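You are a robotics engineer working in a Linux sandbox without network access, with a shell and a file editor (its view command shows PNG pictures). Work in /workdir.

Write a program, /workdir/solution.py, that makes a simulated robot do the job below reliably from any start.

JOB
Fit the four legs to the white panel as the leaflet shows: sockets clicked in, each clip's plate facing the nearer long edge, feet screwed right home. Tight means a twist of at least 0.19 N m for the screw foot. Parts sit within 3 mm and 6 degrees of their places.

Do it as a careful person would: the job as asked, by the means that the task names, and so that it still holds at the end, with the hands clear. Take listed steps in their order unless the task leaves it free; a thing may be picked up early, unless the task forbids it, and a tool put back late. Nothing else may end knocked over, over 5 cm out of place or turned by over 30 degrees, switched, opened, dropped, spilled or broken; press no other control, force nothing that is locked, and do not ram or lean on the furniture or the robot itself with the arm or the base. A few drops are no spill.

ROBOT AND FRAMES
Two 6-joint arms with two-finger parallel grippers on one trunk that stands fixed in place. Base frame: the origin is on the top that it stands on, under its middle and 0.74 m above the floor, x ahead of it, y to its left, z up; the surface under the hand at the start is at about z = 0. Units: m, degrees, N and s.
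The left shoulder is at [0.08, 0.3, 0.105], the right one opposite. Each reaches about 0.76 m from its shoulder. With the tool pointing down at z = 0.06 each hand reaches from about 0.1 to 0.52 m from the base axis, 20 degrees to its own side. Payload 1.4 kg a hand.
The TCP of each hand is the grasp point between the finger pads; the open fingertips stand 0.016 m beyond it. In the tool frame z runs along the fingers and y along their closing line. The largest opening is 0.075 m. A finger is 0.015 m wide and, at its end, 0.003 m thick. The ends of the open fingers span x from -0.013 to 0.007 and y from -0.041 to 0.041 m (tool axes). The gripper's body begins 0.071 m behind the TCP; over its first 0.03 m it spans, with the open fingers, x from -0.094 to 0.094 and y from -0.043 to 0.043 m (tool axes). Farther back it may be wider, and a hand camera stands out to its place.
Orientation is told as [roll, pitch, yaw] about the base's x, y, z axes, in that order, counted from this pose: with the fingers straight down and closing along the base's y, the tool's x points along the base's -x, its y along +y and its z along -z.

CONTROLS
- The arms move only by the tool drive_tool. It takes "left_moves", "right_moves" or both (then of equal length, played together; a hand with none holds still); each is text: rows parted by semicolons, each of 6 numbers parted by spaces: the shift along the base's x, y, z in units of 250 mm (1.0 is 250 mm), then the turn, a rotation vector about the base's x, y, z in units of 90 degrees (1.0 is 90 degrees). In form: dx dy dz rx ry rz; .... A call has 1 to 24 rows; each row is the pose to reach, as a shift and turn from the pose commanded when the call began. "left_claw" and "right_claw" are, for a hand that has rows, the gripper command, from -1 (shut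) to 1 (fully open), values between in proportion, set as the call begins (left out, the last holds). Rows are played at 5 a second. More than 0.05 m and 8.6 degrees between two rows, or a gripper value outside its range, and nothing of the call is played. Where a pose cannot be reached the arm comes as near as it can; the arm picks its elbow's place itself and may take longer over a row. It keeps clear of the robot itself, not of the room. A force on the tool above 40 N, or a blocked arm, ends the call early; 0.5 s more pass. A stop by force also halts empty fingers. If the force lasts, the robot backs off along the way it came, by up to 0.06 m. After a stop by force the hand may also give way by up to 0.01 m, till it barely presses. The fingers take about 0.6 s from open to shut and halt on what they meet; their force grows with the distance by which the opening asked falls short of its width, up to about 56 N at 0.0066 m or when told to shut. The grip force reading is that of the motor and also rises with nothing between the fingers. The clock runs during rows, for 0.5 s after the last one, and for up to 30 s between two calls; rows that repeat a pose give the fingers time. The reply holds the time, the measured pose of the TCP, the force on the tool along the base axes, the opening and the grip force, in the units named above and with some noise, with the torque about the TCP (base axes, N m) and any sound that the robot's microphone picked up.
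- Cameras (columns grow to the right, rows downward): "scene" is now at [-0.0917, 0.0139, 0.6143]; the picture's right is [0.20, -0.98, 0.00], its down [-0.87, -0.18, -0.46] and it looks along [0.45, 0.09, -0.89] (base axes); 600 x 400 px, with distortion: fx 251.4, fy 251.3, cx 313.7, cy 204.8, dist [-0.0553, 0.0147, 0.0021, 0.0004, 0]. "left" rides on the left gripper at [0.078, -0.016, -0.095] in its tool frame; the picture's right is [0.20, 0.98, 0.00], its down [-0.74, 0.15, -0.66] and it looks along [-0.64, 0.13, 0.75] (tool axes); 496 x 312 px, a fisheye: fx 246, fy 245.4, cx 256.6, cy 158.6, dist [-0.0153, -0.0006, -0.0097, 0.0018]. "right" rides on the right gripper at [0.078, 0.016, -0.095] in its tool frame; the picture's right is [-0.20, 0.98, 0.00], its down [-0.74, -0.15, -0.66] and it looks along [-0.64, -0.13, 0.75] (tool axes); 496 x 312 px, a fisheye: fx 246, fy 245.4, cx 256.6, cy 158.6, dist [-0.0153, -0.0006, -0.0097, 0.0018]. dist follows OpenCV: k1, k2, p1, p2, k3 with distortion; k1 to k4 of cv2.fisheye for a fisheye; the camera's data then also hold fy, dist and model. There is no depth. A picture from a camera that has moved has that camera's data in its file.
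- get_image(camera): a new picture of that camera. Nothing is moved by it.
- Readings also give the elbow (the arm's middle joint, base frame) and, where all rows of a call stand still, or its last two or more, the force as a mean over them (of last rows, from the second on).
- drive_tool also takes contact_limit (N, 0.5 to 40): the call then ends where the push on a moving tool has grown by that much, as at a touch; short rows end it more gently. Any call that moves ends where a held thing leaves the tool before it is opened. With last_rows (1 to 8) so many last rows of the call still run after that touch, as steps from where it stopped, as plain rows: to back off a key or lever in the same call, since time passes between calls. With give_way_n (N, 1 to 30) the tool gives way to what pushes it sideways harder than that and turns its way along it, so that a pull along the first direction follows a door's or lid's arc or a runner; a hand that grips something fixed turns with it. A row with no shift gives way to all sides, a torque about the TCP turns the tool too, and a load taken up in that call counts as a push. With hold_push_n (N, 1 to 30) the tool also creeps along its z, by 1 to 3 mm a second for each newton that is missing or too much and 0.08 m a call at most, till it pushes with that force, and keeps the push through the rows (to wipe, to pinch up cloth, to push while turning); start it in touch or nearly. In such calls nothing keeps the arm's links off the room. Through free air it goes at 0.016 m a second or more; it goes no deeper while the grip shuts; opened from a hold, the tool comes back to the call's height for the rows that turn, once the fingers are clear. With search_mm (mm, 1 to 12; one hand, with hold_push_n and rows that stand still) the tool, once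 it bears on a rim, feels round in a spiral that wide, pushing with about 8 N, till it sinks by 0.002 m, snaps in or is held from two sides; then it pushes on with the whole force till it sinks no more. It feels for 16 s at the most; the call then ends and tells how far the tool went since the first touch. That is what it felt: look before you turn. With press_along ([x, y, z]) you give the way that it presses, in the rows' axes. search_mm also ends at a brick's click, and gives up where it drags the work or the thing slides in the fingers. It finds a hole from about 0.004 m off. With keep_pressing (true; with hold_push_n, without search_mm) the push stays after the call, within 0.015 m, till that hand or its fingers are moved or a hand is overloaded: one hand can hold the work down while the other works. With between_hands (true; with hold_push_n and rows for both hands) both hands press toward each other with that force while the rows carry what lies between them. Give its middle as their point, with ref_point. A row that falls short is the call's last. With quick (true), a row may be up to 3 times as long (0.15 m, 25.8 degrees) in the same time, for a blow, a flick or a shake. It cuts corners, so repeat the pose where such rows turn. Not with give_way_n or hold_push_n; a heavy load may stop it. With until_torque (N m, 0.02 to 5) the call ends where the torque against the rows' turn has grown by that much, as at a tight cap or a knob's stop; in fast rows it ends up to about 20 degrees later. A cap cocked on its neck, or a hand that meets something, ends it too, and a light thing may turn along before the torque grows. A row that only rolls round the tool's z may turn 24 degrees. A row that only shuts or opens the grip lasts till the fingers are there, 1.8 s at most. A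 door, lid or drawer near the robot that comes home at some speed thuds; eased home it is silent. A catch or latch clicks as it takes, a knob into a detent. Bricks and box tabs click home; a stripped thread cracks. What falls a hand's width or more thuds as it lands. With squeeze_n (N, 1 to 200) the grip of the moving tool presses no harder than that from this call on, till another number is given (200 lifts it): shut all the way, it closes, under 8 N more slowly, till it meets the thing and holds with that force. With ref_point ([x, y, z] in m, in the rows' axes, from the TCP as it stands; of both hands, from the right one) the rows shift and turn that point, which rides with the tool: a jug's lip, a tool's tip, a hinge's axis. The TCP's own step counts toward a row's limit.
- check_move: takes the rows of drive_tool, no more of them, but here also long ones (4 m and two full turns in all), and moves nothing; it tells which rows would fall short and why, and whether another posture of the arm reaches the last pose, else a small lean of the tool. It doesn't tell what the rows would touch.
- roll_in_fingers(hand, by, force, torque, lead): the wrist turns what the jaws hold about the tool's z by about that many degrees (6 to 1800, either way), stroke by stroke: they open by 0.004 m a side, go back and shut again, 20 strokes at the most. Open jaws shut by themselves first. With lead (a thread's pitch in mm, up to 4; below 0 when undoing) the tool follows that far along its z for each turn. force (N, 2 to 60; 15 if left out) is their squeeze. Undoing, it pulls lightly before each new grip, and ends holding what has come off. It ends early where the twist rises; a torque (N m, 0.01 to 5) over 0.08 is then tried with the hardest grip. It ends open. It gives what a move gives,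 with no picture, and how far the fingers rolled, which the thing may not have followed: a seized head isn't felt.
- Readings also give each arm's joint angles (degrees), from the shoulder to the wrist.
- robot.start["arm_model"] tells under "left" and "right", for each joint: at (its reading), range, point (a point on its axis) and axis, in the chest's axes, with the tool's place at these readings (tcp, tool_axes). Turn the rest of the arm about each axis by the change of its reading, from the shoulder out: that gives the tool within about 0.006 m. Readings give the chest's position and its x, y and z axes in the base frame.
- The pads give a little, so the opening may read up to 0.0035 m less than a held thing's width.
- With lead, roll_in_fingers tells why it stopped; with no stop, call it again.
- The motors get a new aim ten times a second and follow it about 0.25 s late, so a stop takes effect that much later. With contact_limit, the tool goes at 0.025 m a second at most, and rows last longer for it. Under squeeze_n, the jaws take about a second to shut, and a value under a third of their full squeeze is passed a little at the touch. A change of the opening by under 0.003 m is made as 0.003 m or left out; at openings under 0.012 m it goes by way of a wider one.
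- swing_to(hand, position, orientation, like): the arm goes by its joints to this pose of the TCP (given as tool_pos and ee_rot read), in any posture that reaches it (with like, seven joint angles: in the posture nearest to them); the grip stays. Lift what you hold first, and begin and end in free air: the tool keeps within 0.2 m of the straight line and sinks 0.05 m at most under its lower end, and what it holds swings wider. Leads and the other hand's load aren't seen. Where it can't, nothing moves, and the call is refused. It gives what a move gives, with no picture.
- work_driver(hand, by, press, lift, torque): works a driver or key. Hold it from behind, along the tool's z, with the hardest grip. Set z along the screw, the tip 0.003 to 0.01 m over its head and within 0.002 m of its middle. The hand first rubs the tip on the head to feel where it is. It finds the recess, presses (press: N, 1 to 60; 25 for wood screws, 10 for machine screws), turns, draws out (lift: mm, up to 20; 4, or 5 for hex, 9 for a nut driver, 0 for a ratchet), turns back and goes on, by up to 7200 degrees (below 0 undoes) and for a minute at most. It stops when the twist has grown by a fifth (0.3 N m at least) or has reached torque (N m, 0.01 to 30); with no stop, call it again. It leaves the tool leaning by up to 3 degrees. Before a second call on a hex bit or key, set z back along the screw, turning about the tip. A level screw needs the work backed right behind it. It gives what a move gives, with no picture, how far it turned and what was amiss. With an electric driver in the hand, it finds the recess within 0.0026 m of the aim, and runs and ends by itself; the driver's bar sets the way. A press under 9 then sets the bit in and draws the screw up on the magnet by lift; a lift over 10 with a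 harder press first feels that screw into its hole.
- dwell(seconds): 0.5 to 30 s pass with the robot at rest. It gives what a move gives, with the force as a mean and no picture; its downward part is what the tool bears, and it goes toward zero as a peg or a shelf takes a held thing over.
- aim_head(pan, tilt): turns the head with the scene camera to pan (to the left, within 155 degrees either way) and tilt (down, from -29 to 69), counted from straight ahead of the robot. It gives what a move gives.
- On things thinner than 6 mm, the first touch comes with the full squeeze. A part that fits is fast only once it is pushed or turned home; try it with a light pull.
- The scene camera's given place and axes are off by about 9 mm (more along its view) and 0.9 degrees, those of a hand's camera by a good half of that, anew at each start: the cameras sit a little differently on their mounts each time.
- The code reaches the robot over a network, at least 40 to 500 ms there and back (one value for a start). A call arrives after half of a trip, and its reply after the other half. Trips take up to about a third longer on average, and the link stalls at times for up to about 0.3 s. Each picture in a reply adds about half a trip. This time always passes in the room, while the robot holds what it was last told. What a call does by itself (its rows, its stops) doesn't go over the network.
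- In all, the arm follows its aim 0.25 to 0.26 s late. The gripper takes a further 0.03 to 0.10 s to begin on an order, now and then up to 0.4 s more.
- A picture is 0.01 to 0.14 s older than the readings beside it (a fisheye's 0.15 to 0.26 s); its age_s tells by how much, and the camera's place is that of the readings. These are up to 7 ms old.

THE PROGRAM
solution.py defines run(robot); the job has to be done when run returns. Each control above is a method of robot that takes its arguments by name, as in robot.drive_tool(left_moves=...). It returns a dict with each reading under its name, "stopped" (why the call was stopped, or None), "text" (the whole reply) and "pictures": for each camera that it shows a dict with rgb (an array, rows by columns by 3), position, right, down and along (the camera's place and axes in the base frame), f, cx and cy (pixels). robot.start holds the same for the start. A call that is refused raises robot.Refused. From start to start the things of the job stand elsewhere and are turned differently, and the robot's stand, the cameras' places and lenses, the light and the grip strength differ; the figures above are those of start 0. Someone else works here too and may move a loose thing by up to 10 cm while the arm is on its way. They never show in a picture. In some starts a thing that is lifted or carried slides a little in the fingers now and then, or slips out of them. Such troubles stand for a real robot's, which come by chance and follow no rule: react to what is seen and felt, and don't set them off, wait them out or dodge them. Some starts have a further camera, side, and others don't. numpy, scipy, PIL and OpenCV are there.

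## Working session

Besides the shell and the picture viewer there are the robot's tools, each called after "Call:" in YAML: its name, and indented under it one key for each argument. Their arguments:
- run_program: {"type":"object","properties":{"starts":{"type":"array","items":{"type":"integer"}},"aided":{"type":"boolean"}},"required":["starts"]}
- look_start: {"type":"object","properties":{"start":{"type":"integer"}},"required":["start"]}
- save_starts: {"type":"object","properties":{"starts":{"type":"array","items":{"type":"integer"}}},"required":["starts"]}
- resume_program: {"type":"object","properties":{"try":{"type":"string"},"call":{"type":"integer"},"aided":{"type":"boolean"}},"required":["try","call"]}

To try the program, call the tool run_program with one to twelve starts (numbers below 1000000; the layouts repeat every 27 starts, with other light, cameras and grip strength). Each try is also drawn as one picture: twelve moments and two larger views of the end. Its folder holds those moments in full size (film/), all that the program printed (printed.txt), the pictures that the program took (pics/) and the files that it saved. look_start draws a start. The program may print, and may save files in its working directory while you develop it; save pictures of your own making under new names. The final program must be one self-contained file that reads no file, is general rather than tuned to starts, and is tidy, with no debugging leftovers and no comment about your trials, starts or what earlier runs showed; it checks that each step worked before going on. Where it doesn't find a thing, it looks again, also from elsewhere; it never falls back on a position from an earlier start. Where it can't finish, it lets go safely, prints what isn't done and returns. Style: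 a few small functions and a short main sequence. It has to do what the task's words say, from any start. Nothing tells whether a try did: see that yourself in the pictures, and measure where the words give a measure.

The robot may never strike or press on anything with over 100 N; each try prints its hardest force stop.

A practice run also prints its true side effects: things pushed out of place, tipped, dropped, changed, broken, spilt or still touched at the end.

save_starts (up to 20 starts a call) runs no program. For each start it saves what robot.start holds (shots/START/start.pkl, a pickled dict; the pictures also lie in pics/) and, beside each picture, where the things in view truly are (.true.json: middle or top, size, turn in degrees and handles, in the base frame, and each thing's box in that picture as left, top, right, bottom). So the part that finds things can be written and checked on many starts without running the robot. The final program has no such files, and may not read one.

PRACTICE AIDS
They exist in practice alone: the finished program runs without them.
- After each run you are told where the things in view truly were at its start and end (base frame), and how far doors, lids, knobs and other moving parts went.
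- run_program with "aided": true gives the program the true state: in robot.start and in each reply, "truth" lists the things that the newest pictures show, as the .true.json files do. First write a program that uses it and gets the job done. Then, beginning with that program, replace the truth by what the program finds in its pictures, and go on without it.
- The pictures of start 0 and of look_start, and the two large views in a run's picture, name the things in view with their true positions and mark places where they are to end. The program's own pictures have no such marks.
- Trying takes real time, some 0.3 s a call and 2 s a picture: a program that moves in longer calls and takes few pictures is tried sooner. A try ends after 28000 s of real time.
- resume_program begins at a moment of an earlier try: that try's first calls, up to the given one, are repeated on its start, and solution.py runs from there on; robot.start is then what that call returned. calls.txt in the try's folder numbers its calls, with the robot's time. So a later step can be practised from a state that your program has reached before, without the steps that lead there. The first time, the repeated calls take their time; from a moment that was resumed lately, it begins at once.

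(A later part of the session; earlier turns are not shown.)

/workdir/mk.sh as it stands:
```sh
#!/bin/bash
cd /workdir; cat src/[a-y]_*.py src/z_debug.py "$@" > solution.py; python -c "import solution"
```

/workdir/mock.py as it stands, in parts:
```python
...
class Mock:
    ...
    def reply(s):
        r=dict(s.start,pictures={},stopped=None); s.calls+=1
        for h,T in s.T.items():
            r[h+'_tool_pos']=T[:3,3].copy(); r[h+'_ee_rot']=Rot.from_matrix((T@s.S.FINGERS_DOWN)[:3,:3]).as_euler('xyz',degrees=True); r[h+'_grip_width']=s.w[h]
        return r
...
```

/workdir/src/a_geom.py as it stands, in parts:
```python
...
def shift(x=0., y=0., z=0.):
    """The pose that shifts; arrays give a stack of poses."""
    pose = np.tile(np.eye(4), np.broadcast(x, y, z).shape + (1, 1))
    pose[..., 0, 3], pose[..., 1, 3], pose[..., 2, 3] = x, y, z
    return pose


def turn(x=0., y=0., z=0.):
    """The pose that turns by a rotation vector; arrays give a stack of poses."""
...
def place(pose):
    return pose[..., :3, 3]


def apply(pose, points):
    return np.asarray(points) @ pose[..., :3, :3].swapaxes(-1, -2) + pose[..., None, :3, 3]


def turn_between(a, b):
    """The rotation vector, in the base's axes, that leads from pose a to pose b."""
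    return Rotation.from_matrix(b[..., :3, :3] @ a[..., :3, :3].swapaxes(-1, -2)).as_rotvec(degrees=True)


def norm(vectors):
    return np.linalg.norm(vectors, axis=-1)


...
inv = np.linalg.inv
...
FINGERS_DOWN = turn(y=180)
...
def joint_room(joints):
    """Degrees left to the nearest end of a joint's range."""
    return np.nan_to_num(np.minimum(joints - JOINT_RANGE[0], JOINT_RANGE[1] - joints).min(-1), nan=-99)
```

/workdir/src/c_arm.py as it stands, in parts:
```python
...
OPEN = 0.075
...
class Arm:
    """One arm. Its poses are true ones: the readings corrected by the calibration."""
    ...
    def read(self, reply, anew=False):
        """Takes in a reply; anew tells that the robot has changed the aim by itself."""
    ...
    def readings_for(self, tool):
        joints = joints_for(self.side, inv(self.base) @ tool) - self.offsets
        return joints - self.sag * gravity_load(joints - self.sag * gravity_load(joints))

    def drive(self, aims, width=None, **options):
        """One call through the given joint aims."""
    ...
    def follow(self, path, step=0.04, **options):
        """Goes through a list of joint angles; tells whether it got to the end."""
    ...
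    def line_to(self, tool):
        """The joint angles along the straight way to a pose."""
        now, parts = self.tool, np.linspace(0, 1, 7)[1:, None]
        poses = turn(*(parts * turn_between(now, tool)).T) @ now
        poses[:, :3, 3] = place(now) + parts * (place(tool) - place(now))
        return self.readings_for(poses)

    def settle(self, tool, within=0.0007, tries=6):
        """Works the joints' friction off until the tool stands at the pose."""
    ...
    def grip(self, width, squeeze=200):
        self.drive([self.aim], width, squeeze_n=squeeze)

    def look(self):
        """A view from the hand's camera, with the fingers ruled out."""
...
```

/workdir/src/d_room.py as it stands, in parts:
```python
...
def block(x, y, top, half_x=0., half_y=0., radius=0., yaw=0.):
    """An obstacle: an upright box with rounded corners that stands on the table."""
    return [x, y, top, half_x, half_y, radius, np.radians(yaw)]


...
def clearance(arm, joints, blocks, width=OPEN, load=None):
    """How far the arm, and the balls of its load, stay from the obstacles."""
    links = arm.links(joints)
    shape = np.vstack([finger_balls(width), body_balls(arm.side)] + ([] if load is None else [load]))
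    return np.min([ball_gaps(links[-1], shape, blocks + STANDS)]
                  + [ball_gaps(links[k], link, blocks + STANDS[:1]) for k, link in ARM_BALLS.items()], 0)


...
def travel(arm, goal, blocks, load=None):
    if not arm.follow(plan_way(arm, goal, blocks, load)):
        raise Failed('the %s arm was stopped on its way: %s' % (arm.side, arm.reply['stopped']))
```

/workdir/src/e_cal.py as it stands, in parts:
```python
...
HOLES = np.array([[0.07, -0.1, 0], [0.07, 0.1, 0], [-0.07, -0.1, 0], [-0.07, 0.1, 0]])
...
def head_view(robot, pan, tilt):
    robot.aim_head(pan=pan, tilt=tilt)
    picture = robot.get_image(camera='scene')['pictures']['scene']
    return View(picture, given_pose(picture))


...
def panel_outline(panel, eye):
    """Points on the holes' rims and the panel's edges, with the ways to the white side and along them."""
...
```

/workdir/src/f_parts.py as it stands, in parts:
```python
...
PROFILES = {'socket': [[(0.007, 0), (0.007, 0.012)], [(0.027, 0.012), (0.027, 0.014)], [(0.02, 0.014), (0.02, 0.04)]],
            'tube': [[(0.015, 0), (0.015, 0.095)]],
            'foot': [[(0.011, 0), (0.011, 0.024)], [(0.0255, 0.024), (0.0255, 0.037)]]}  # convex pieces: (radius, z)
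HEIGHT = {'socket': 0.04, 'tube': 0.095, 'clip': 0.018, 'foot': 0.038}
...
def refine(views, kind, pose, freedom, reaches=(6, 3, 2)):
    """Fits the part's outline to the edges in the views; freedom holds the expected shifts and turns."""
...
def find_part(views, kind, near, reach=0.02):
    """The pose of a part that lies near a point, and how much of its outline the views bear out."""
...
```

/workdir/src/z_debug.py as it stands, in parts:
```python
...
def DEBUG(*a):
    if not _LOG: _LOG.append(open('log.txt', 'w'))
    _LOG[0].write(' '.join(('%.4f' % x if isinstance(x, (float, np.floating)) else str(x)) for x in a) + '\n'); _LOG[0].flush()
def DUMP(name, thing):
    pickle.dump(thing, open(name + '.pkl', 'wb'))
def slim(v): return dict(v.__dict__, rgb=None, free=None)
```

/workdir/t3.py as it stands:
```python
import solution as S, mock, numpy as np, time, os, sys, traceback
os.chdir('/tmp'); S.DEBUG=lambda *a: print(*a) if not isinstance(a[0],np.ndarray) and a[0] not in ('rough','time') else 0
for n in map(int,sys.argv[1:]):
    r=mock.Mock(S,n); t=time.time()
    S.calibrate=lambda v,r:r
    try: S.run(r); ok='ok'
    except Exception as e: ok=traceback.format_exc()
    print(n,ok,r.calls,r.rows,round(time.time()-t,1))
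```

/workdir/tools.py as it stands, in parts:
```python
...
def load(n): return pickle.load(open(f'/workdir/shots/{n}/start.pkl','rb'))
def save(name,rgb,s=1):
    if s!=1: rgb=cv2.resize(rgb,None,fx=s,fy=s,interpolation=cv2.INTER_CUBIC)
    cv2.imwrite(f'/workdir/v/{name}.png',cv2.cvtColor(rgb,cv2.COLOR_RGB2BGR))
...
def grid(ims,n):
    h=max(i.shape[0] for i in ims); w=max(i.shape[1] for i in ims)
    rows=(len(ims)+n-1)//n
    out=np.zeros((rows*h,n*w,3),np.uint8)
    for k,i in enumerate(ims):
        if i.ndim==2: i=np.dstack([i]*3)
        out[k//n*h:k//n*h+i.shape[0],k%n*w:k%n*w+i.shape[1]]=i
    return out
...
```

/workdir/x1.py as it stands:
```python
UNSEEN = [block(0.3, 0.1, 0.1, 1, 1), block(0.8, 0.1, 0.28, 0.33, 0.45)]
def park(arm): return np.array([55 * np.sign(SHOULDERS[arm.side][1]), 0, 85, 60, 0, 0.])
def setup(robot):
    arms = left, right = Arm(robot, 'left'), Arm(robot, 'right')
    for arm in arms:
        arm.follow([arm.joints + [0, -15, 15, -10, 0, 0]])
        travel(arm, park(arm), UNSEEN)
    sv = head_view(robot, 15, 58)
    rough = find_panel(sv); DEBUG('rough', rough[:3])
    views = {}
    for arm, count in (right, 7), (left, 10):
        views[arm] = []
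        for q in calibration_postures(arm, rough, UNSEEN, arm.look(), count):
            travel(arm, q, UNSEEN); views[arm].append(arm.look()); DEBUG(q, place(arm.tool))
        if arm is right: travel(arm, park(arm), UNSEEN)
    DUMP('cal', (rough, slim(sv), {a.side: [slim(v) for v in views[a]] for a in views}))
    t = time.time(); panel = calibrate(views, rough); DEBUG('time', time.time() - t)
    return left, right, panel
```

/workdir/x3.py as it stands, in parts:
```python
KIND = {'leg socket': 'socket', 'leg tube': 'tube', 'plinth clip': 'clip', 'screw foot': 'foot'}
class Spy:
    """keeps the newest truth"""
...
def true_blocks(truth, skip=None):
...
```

```bash
cd /workdir; cat > ed.py <<'E'
def rep(f,a,b):
    f=f if '.' in f else __import__('glob').glob(f'/workdir/src/{f}_*.py')[0]
    s=open(f).read(); assert s.count(a)==1,(f,a,s.count(a)); open(f,'w').write(s.replace(a,b))
E
python - <<'E'
from ed import rep
rep('e',"[0.006, side * (OPEN / 2 + 0.0012), 0.0135]","[0.005, side * (OPEN / 2 + 0.0014), 0.015]")
rep('e',"[0.02, 0.2, 0.6] + own[6:9] * [0.08, 0.2, 0.3]","[0.06, 0.1, 0.25] + own[6:9] * [0.07, 0.12, 0.25]")
rep('e',"turn(*own[18:] * 0.6)","turn(*own[18:] * 0.5 - [0, 0.5])")
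rep('f',"[(0.027, 0.012), (0.027, 0.014)], [(0.02, 0.014), (0.02, 0.04)]","[(0.0268, 0.0125), (0.0268, 0.016)], [(0.0196, 0.016), (0.0196, 0.04)]")
rep('f',"[[(0.015, 0), (0.015, 0.095)]]","[[(0.0158, 0), (0.0158, 0.095)]]")
rep('f',"[[(0.011, 0), (0.011, 0.024)], [(0.0255, 0.024), (0.0255, 0.037)]]","[[(0.0105, 0), (0.0105, 0.024)], [(0.0256, 0.024), (0.0256, 0.0355), (0.023, 0.038)]]")
rep('f',"0.027, 0.030, 0.022]","0.0263, 0.030, 0.0218]")
rep('f',"RING = [0.015]\nMOUTH = {'socket': 0.0165, 'tube': 0.012}","RING = [0.0153]\nMOUTH = {'socket': 0.017, 'tube': 0.0122}")
rep('f',"""    top = HEIGHT[kind]
    if kind == 'clip':""","""    top = HEIGHT[kind]
    if kind == 'panel':
        return panel_outline(np.eye(4), shift(*eye))
    if kind == 'clip':""")
rep('f',"HEIGHT = {","HEIGHT = {'panel': 0, ")
rep('f',"BLUE if kind == 'clip'","BLUE if kind in ('clip', 'panel')")
rep('f',"turn(z=np.arange(0, 360, 12))}.get","turn(z=np.arange(0, 360, 12))}.get")
rep('f',"[0] if kind == 'clip' else [-0.006, 0.006]","[0] if kind == 'clip' else [-0.008, 0, 0.008]")
E
cat > src/g_grasp.py <<'E'
# ---------------------------------------------------------------- choosing a grasp

RADIUS = {'socket': 0.027, 'tube': 0.016, 'clip': 0.021, 'foot': 0.0256}
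GRIP_WIDTH = {'socket': 0.039, 'tube': 0.032, 'clip': 0.041, 'foot': 0.051}
TIP_HEIGHT = {'socket': 0.023, 'tube': 0.05, 'clip': 0.005, 'foot': 0.028}  # of the fingertips on the part
LEANS = np.arange(-45, 66, 5)
SPINS = np.arange(0, 360, 10)
RACK_TOP = 0.026


class Part:
    def __init__(self, kind, pose):
        self.kind, self.pose = kind, pose

    @property
    def middle(self):
        return place(self.pose @ shift(z=HEIGHT[self.kind] / 2))

    def blocks(self):
        if self.kind == 'clip':
            x, y, top = place(self.pose @ shift(0.028, 0, 0.018))
            yaw = np.degrees(np.arctan2(self.pose[1, 0], self.pose[0, 0]))
            return [block(x, y, top, 0.002, 0.022, yaw=yaw), block(*place(self.pose @ shift(z=0.018)), radius=0.021)]
        lean = np.hypot(*self.pose[:2, 2])
        return [block(*place(self.pose @ shift(z=z)) + [0, 0, lean * radius], radius=radius)
                for piece in PROFILES[self.kind] for radius, z in piece[1:2]]

    def balls(self):
        """The part as balls in its own frame."""
        radius = {'clip': 0.034, 'tube': 0.018}.get(self.kind, 0.028)
        return balls([0, 0, min(0.016, HEIGHT[self.kind] / 2)], [0, 0, HEIGHT[self.kind] - 0.012], radius, 5)


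def grasps(kind):
    """Poses of the tool in a part's frame, by lean and by spin about its axis."""
    leans, spins = LEANS[:, None], SPINS[None]
    deeper = np.where(kind == 'tube', 0.01, 0.) + 0 * leans
    on_axis = shift(-0.002 + 0.004 * (leans < 0), 0, deeper - 0.015)
    return turn(z=spins) @ shift(z=TIP_HEIGHT[kind] + deeper) @ turn(y=-leans) @ FINGERS_DOWN @ on_axis


def opening(kind):
    return min(GRIP_WIDTH[kind] + 0.018, OPEN)


def backed(tool, by=0.07):
    return tool @ shift(z=-by)


def risks(arm, tools, blocks, width):
    """How awkward it is to pass through each list of tool poses; inf where it cannot be done."""
    joints = arm.readings_for(np.stack(tools))
    room = joint_room(joints).min(0)
    risk = np.full(room.shape, np.inf)
    able = room > 3
    if able.any():
        free = clearance(arm, joints[:, able], blocks, width).min(0)
        twist = (joints[0, able, 4] / 50) ** 2 + (joints[0, able, 5] / 100) ** 2
        risk[able] = np.where(free > -0.001, 8 * np.exp(-free / 0.004) + 4 * np.exp(-room[able] / 5) + twist, np.inf)
    return risk


def grasp_risks(arm, kind, pose, blocks, lift):
    tools = pose @ grasps(kind)
    risk = risks(arm, [tools, backed(tools, 0.035), backed(tools), shift(z=lift) @ tools], blocks, opening(kind))
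    if kind == 'clip':  # the fingers must miss both the plate and the gap
        aside = abs((SPINS + 90) % 180 - 90)
        risk = np.where(aside <= 20, risk + (aside / 15) ** 2, np.inf)
    return risk


E
cat > x5.py <<'E'
def save_state(left, right, panel, **more):
    DUMP('state', dict(panel=panel, arms={a.side: {k: v for k, v in a.__dict__.items() if k not in ('robot', 'reply')} for a in (left, right)}, **more))
def load_state(robot, path):
    st = pickle.load(open(path, 'rb')); arms = [Arm(robot, s) for s in ('left', 'right')]
    for a in arms: a.__dict__.update(st['arms'][a.side])
    return arms[0], arms[1], st['panel'], st
def note(arm, tag, ref=None):
    r = arm.reply; s = arm.side; T = arm.tool
    extra = [l for l in r['text'].split('\n') if not l.startswith(('t:', 'left', 'right', 'chest', 'head'))]
    DEBUG(tag, 't', r['t'], ((place(T) - (0 if ref is None else place(ref))) * 1000).round(1), '' if ref is None else turn_between(ref, T).round(1), 'F', r[s + '_wrist_force'], 'M', r[s + '_torque'], 'w %.1f g' % (arm.width * 1000), r[s + '_gripper_force'], r['stopped'] or '', *extra)
SHOTS = []
def snap(arm, tag=''):
    v = arm.look(); SHOTS.append(dict(slim(v), who=arm.side, tag=tag)); return v
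def true_of(robot, kind, near):
    c = [t for t in robot.last if KIND.get(t['name']) == kind]
    t = min(c, key=lambda t: norm(np.array(t['centre']) - near)) if c else None
    return t and (t['centre'], t['tilt'], t['yaw'])
def xpick(arm, kind, near, blocks, lean, squeeze=200):
    pose = shift(*near) @ shift(z=-HEIGHT[kind] / 2); views = []
    if kind == 'clip': pose = pose @ turn(z=arm.yaw_hint - 90)
    for k in range(2):
        risk = grasp_risks(arm, kind, pose, blocks, 0.05) + abs(LEANS - lean)[:, None] * 0.3
        i = np.unravel_index(risk.argmin(), risk.shape); G = grasps(kind)[i]; DEBUG('grasp', kind, LEANS[i[0]], SPINS[i[1]], risk[i])
        assert np.isfinite(risk[i])
        if k == 0: arm.grip(opening(kind)); travel(arm, arm.readings_for(backed(pose @ G, 0.09)), blocks + Part(kind, pose).blocks())
        else: arm.follow(arm.line_to(backed(pose @ G, 0.05)))
        views.append(snap(arm, 'pick'))
        new, score = find_part(views, kind, place(pose @ shift(z=HEIGHT[kind] / 2)))
        pose = new if kind == 'clip' else new @ turn(z=0); DEBUG('found', place(pose), pose[:3, 2], score)
    risk = grasp_risks(arm, kind, pose, blocks, 0.05) + norm(turn_between(arm.tool, (pose @ grasps(kind)).reshape(-1, 4, 4))).reshape(risk.shape) * 0.3
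    i = np.unravel_index(risk.argmin(), risk.shape); G = grasps(kind)[i]
    arm.follow(arm.line_to(backed(pose @ G, 0.03))); arm.settle(backed(pose @ G, 0.03), 0.0015)
    arm.follow(arm.line_to(pose @ G), step=0.01); arm.settle(pose @ G); note(arm, 'at grasp', pose @ G); snap(arm, 'grasp')
    arm.grip(0, squeeze); note(arm, 'shut', pose @ G)
    held = inv(arm.tool) @ pose
    arm.follow(arm.line_to(shift(z=0.05) @ arm.tool), step=0.02); note(arm, 'lifted', pose @ G)
    v = snap(arm, 'held'); P, sc = refine([v], kind, v.tool @ held, [0.002] * 3 + [2, 2, 3 * (kind == 'clip')])
    DEBUG('held', place(held) * 1000, place(inv(v.tool) @ P) * 1000, turn_between(held, inv(v.tool) @ P), sc)
    return held, LEANS[i[0]]
def xhover(arm, kind, held, target, blocks, up):
    """goes over the target; gives the tool pose at the target"""
    tools = target @ turn(z=SPINS if kind != 'clip' else np.zeros(1)) @ inv(held)
    risk = risks(arm, [shift(z=up) @ tools, shift(z=up - 0.02) @ tools], blocks, arm.width); tool = tools[risk.argmin()]; DEBUG('place risk', risk.min(), arm.readings_for(tool))
    assert np.isfinite(risk.min())
    b = Part(kind, held).balls(); load = np.c_[apply(held, b[:, :3]), b[:, 3]]
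    high = arm.readings_for(shift(z=up + 0.015) @ tool)
    travel(arm, high, blocks, load); arm.follow(arm.line_to(shift(z=up) @ tool)); arm.settle(shift(z=up) @ tool); note(arm, 'hover', tool)
    return tool
E
cat > x6.py <<'E'
def run(robot):
    robot = Spy(robot)
    left, right, panel = setup(robot); arm = left
    try:
        travel(left, park(left), UNSEEN); head_view(robot, 20, 55); truth = list(robot.truth)
        t = min((t for t in truth if t['name'] == 'leg socket' and t['tilt'] == 0), key=lambda t: norm(np.array(t['centre']) - [0.26, 0.5, 0]))
        B = true_blocks(truth, t)
        held, lean = xpick(arm, 'socket', np.array(t['centre']), B, 10)
        target = panel @ shift(*HOLES[1]) @ shift(z=-0.0125)
        tool = xhover(arm, 'socket', held, target, B, 0.035)
        v = snap(arm, 'hover')
        P, sc = refine([v], 'socket', v.tool @ held, [0.002] * 3 + [2, 2, 0]); DEBUG('held', place(inv(v.tool) @ P) * 1000, turn_between(held, inv(v.tool) @ P), sc)
        P, sc = refine([v], 'panel', panel, [0.002] * 3 + [0.3] * 3); DEBUG('hole', (apply(P, HOLES) - apply(panel, HOLES))[1] * 1000, sc)
        arm.grip(0); save_state(left, right, panel, held=held, tool=tool, truth=truth)
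        arm.follow(arm.line_to(shift(z=0.016) @ tool)); arm.settle(shift(z=0.016) @ tool, 0.0004); note(arm, 'low', tool)
        for k in range(16):
            arm.drive([arm.aim + arm.readings_for(shift(z=-0.002) @ tool) - arm.readings_for(tool)] * 2); note(arm, 'down %d' % (14 - 2 * k), tool)
            if arm.reply['stopped'] or arm.force[2] > 25: break
        snap(arm, 'pressed'); DEBUG(true_of(robot, 'socket', place(target)))
    finally: DUMP('shots', SHOTS)
E
./mk.sh x1.py x3.py x5.py x6.py; sed -i "s/    S.calibrate=lambda v,r:r/    S.calibrate=lambda v,r:r; S.find_part=lambda v,k,n,**a:(S.shift(*n)@S.shift(z=-S.HEIGHT[k]\/2),1)/" t3.py; python t3.py 12 2>&1 | tail -32 | cut -c1-200
```

```text
grasp socket 10 40 1.4678124971098983
found [0.265 0.495 0.014] [0. 0. 1.] 1
grasp socket 10 40 1.4678124971098983
found [0.265 0.495 0.014] [0. 0. 1.] 1
at grasp t 0.0 [ 0.3 -0.4  0.1] [ 0.   0.  -0.2] F [-0.5, 0.8, 0.1] M [-0.01, 0.0, 0.01] w 57.0 g 0.1 
shut t 0.0 [ 0.3 -0.4  0.1] [ 0.   0.  -0.2] F [-0.5, 0.8, 0.1] M [-0.01, 0.0, 0.01] w 0.0 g 0.1 
lifted t 0.0 [ 0.4 -0.4 50. ] [ 0.   0.  -0.2] F [-0.5, 0.8, 0.1] M [-0.01, 0.0, 0.01] w 0.0 g 0.1 
held [ 6.0229  0.4877 37.7358] [ 7.1292 -0.223  36.0171] [ 2.1488 -0.5484 -0.3791] 0.06318921914063505
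place risk 0.2859273162246027 [ 7.2541 19.1186 99.9136 50.9797 -0.473  -2.5361]
hover t 0.0 [-0.1  0.4 35.1] [-0. -0.  0.] F [-0.5, 0.8, 0.1] M [-0.01, 0.0, 0.01] w 0.0 g 0.1 
held [ 7.1292 -0.223  36.0171] [ 2.1488 -0.5484 -0.3791] 0.06318897361262811
hole [2.4409 3.7149 0.0513] 0.06831351884691451
low t 0.0 [-0.1  0.4 16.1] [-0. -0.  0.] F [-0.5, 0.8, 0.1] M [-0.01, 0.0, 0.01] w 0.0 g 0.1 
down 14 t 0.0 [ 0.   0.4 14.1] [-0. -0.  0.] F [-0.5, 0.8, 0.1] M [-0.01, 0.0, 0.01] w 0.0 g 0.1 
down 12 t 0.0 [ 0.1  0.4 12.1] [-0. -0.  0.] F [-0.5, 0.8, 0.1] M [-0.01, 0.0, 0.01] w 0.0 g 0.1 
down 10 t 0.0 [ 0.2  0.4 10. ] [-0. -0.  0.] F [-0.5, 0.8, 0.1] M [-0.01, 0.0, 0.01] w 0.0 g 0.1 
down 8 t 0.0 [0.3 0.4 8. ] [-0. -0.  0.] F [-0.5, 0.8, 0.1] M [-0.01, 0.0, 0.01] w 0.0 g 0.1 
down 6 t 0.0 [0.4 0.4 6. ] [-0. -0.  0.] F [-0.5, 0.8, 0.1] M [-0.01, 0.0, 0.01] w 0.0 g 0.1 
down 4 t 0.0 [0.4 0.4 4. ] [-0. -0.  0.] F [-0.5, 0.8, 0.1] M [-0.01, 0.0, 0.01] w 0.0 g 0.1 
down 2 t 0.0 [0.4 0.4 2. ] [-0. -0.  0.] F [-0.5, 0.8, 0.1] M [-0.01, 0.0, 0.01] w 0.0 g 0.1 
down 0 t 0.0 [0.4 0.4 0. ] [-0. -0.  0.] F [-0.5, 0.8, 0.1] M [-0.01, 0.0, 0.01] w 0.0 g 0.1 
down -2 t 0.0 [ 0.4  0.4 -2. ] [-0. -0.  0.] F [-0.5, 0.8, 0.1] M [-0.01, 0.0, 0.01] w 0.0 g 0.1 
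down -4 t 0.0 [ 0.4  0.4 -4. ] [-0. -0.  0.] F [-0.5, 0.8, 0.1] M [-0.01, 0.0, 0.01] w 0.0 g 0.1 
down -6 t 0.0 [ 0.4  0.4 -6. ] [-0. -0.  0.] F [-0.5, 0.8, 0.1] M [-0.01, 0.0, 0.01] w 0.0 g 0.1 
down -8 t 0.0 [ 0.4  0.4 -8. ] [-0. -0.  0.] F [-0.5, 0.8, 0.1] M [-0.01, 0.0, 0.01] w 0.0 g 0.1 
down -10 t 0.0 [  0.3   0.4 -10. ] [-0. -0.  0.] F [-0.5, 0.8, 0.1] M [-0.01, 0.0, 0.01] w 0.0 g 0.1 
down -12 t 0.0 [  0.2   0.4 -12. ] [-0. -0.  0.] F [-0.5, 0.8, 0.1] M [-0.01, 0.0, 0.01] w 0.0 g 0.1 
down -14 t 0.0 [  0.2   0.4 -13.9] [-0. -0.  0.] F [-0.5, 0.8, 0.1] M [-0.01, 0.0, 0.01] w 0.0 g 0.1 
down -16 t 0.0 [  0.1   0.4 -15.9] [-0. -0.  0.] F [-0.5, 0.8, 0.1] M [-0.01, 0.0, 0.01] w 0.0 g 0.1 
([0.414, 0.542, 0.022], 35, 130.0)
12 ok 84 320 0.7
```

Call:
run_program:
  starts: [12]
  aided: true

```text
start 12: the program ran to its end; ended at 162 s after 125 calls; force stops 0; side effects: legs socket0 is still touched; picture: runs/010_start12/film.png
truly, at the start (base frame, m): leg tube middle [0.449, 0.416, 0.048], turned -33.0 degrees; plinth clip middle [0.259, 0.005, 0.035], turned -90.0 degrees; plinth clip middle [0.286, -0.074, 0.039], turned -51.0 degrees; leg tube middle [0.201, 0.629, 0.048], turned 20.0 degrees; plinth clip middle [0.365, -0.084, 0.035], turned 99.0 degrees; leg tube middle [0.014, 0.474, 0.048], turned -21.0 degrees; plinth clip middle [0.259, -0.22, 0.035], turned -90.0 degrees; leg socket middle [0.265, 0.495, 0.034], turned -90.0 degrees; screw foot middle [0.142, 0.07, 0.019], turned 170.0 degrees; leg socket middle [0.414, 0.542, 0.022], turned 130.0 degrees; screw foot middle [0.437, 0.036, 0.019], turned 38.0 degrees; leg socket middle [0.265, 0.645, 0.034], turned -90.0 degrees; screw foot middle [0.172, -0.235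, 0.019], turned -4.0 degrees; leg socket middle [0.363, 0.727, 0.034], turned 23.0 degrees; screw foot middle [0.402, -0.272, 0.02], turned 138.0 degrees; leaflet middle [0.608, 0.209, 0.133], turned -84.0 degrees
truly, at the end (base frame, m): leg tube middle [0.449, 0.416, 0.048], turned -33.0 degrees; plinth clip middle [0.259, 0.005, 0.035], turned -90.0 degrees; plinth clip middle [0.286, -0.074, 0.039], turned -51.0 degrees; leg tube middle [0.201, 0.629, 0.048], turned 20.0 degrees; plinth clip middle [0.365, -0.084, 0.035], turned 99.0 degrees; leg tube middle [0.014, 0.474, 0.048], turned -21.0 degrees; plinth clip middle [0.259, -0.22, 0.035], turned -90.0 degrees; leg socket middle [0.41, 0.351, 0.038], turned -60.0 degrees; screw foot middle [0.142, 0.07, 0.019], turned 170.0 degrees; leg socket middle [0.414, 0.542, 0.022], turned 130.0 degrees; screw foot middle [0.437, 0.036, 0.019], turned 38.0 degrees; leg socket middle [0.265, 0.645, 0.034], turned -90.0 degrees; screw foot middle [0.172, -0.235, 0.019], turned -4.0 degrees; leg socket middle [0.363, 0.727, 0.034], turned 23.0 degrees; screw foot middle [0.402, -0.272, 0.02], turned 138.0 degrees; leaflet middle [0.608, 0.209, 0.133], turned -84.0 degrees
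```

```bash
cd /workdir; cat > sh.py <<'E'
import sys,pickle,tools,glob,numpy as np,cv2
run=sys.argv[1]; S=pickle.load(open(glob.glob(f'/workdir/runs/{run}*/shots.pkl')[0],'rb')); sel=eval('np.arange(len(S))[%s]'%(sys.argv[2] if len(sys.argv)>2 else ':'))
ims=[]
for k in sel:
    im=np.uint8(255*(S[k]['lens']['rgb'][:230,110:400]/255.)**0.7); im=cv2.resize(im,None,fx=1.5,fy=1.5,interpolation=cv2.INTER_CUBIC); cv2.putText(im,f"{k} {S[k]['tag']}",(4,16),0,0.6,(255,0,0),2); ims.append(im)
tools.save('a',tools.grid(ims,4 if len(ims)>6 else 3))
E
sed -n '/^time/,$p' runs/010*/log.txt; python sh.py 010; tail -n 30 runs/010*/calls.txt | cut -c1-100 | head -3
```

```text
time 2.9559
grasp socket 10 40 1.4872
found [0.2724 0.4945 0.0128] [0.0184 0.0039 0.9998] 0.7711
grasp socket 10 20 2.0728
found [0.2725 0.4942 0.0125] [0.0146 0.0054 0.9999] 0.7593
at grasp t 117.5000 [-0.2 -0.2 -0.4] [-0.   0.  -0.3] F [-0.6, -0.4, 0.0] M [0.02, -0.01, 0.03] w 57.1 g 0.0000 
shut t 120.1000 [-0.3 -0.4  0.9] [-0.2 -0.1 -0.3] F [-0.7, 0.7, -0.2] M [0.02, -0.01, 0.0] w 38.3 g 51.1000 
lifted t 121.5000 [-0.3 -0.2 46.4] [-0.8  0.6 -0.3] F [-0.1, 0.0, -1.7] M [0.01, -0.05, 0.02] w 38.3 g 50.9000 
held [ 5.7727  0.4057 38.5724] [ 6.415   0.5735 37.687 ] [ 0.3328 -0.8587 -0.0562] 0.6514
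place risk 0.4459 [  9.724   19.7817  97.6858  55.6957  -6.2867 -40.7231]
hover t 132.0000 [-0.2  1.  34.8] [-0.1  0.  -0.1] F [-1.1, 0.6, -1.6] M [0.0, 0.03, 0.0] w 38.3 g 51.0000 
held [ 6.2699  0.5603 37.9529] [ 0.4212 -0.517  -0.0731] 0.5730
hole [-1.8631  0.1195 -4.0684] 0.4950
low t 141.4000 [-0.4  0.5 14.7] [ 0.1  0.2 -0.2] F [0.4, 0.5, -1.0] M [0.01, 0.04, 0.0] w 38.3 g 51.1000 
down 14 t 142.6000 [ 0.5  0.9 14.9] [ 0.1 -0.1 -0.1] F [-0.5, -0.7, -0.5] M [0.03, 0.0, -0.01] w 38.3 g 51.5000 
down 12 t 143.8000 [ 2.6  1.3 14.8] [ 0.1 -0.5 -0.1] F [-0.3, -0.5, -0.2] M [0.02, 0.04, 0.02] w 38.3 g 51.1000 
down 10 t 145.0000 [ 3.8  1.5 14.7] [ 0.2 -0.9 -0.1] F [0.6, -0.2, 0.6] M [0.03, 0.02, 0.03] w 38.3 g 51.1000 
down 8 t 146.2000 [ 3.1  1.4 13.1] [ 0.2 -0.8 -0.1] F [1.1, 0.6, 1.0] M [0.0, 0.0, 0.06] w 38.3 g 51.5000 
down 6 t 147.4000 [ 2.6  1.3 11. ] [ 0.2 -0.8 -0.1] F [1.6, 0.1, 0.2] M [-0.02, 0.03, 0.01] w 38.3 g 50.8000 
down 4 t 148.6000 [2.9 1.3 9.8] [ 0.2 -0.9 -0.1] F [0.1, -0.5, -0.2] M [0.02, -0.02, 0.05] w 38.3 g 50.8000 
down 2 t 149.8000 [2.4 1.3 7.5] [ 0.2 -0.9 -0.1] F [-0.5, 0.3, 0.3] M [-0.01, 0.03, 0.03] w 38.3 g 51.0000 
down 0 t 150.9000 [3.1 1.4 7.2] [ 0.2 -1.2 -0.1] F [0.8, -0.5, 1.2] M [0.03, 0.06, 0.02] w 38.3 g 51.2000 
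down -2 t 152.1000 [3.1 1.4 7.2] [ 0.2 -1.2 -0.1] F [1.2, 0.5, 3.5] M [0.0, 0.04, 0.0] w 38.3 g 50.7000 
down -4 t 153.3000 [3.1 1.4 7.2] [ 0.2 -1.2 -0.1] F [0.7, -0.1, 5.2] M [0.01, 0.03, 0.02] w 38.3 g 51.0000 
down -6 t 154.5000 [3.2 1.4 7. ] [ 0.2 -1.1 -0.1] F [0.0, -0.8, 6.3] M [-0.01, 0.0, -0.01] w 38.3 g 50.5000 
down -8 t 155.7000 [3.2 1.4 7. ] [ 0.2 -1.1 -0.1] F [0.7, 0.7, 6.9] M [-0.03, 0.06, 0.02] w 38.3 g 51.2000 
down -10 t 156.9000 [3.1 1.4 6.8] [ 0.2 -1.2 -0.1] F [0.3, 0.3, 8.8] M [-0.04, 0.04, 0.05] w 38.3 g 51.3000 
down -12 t 158.1000 [3.1 1.4 6.7] [ 0.2 -1.2 -0.1] F [-0.1, -0.2, 9.9] M [-0.05, 0.04, 0.04] w 38.3 g 51.0000 
down -14 t 159.3000 [3.  1.4 6.6] [ 0.3 -1.7 -0.2] F [-0.5, 0.3, 11.2] M [-0.06, 0.08, 0.07] w 38.3 g 51.2000 
down -16 t 160.5000 [3.  1.4 6.6] [ 0.3 -1.7 -0.2] F [-1.2, 0.7, 11.8] M [-0.03, 0.0, -0.02] w 38.3 g 50.6000 
([0.41, 0.351, 0.038], 3, -60.0)
96 131.0 s drive_tool
97 132.0 s drive_tool
98 133.0 s drive_tool
```

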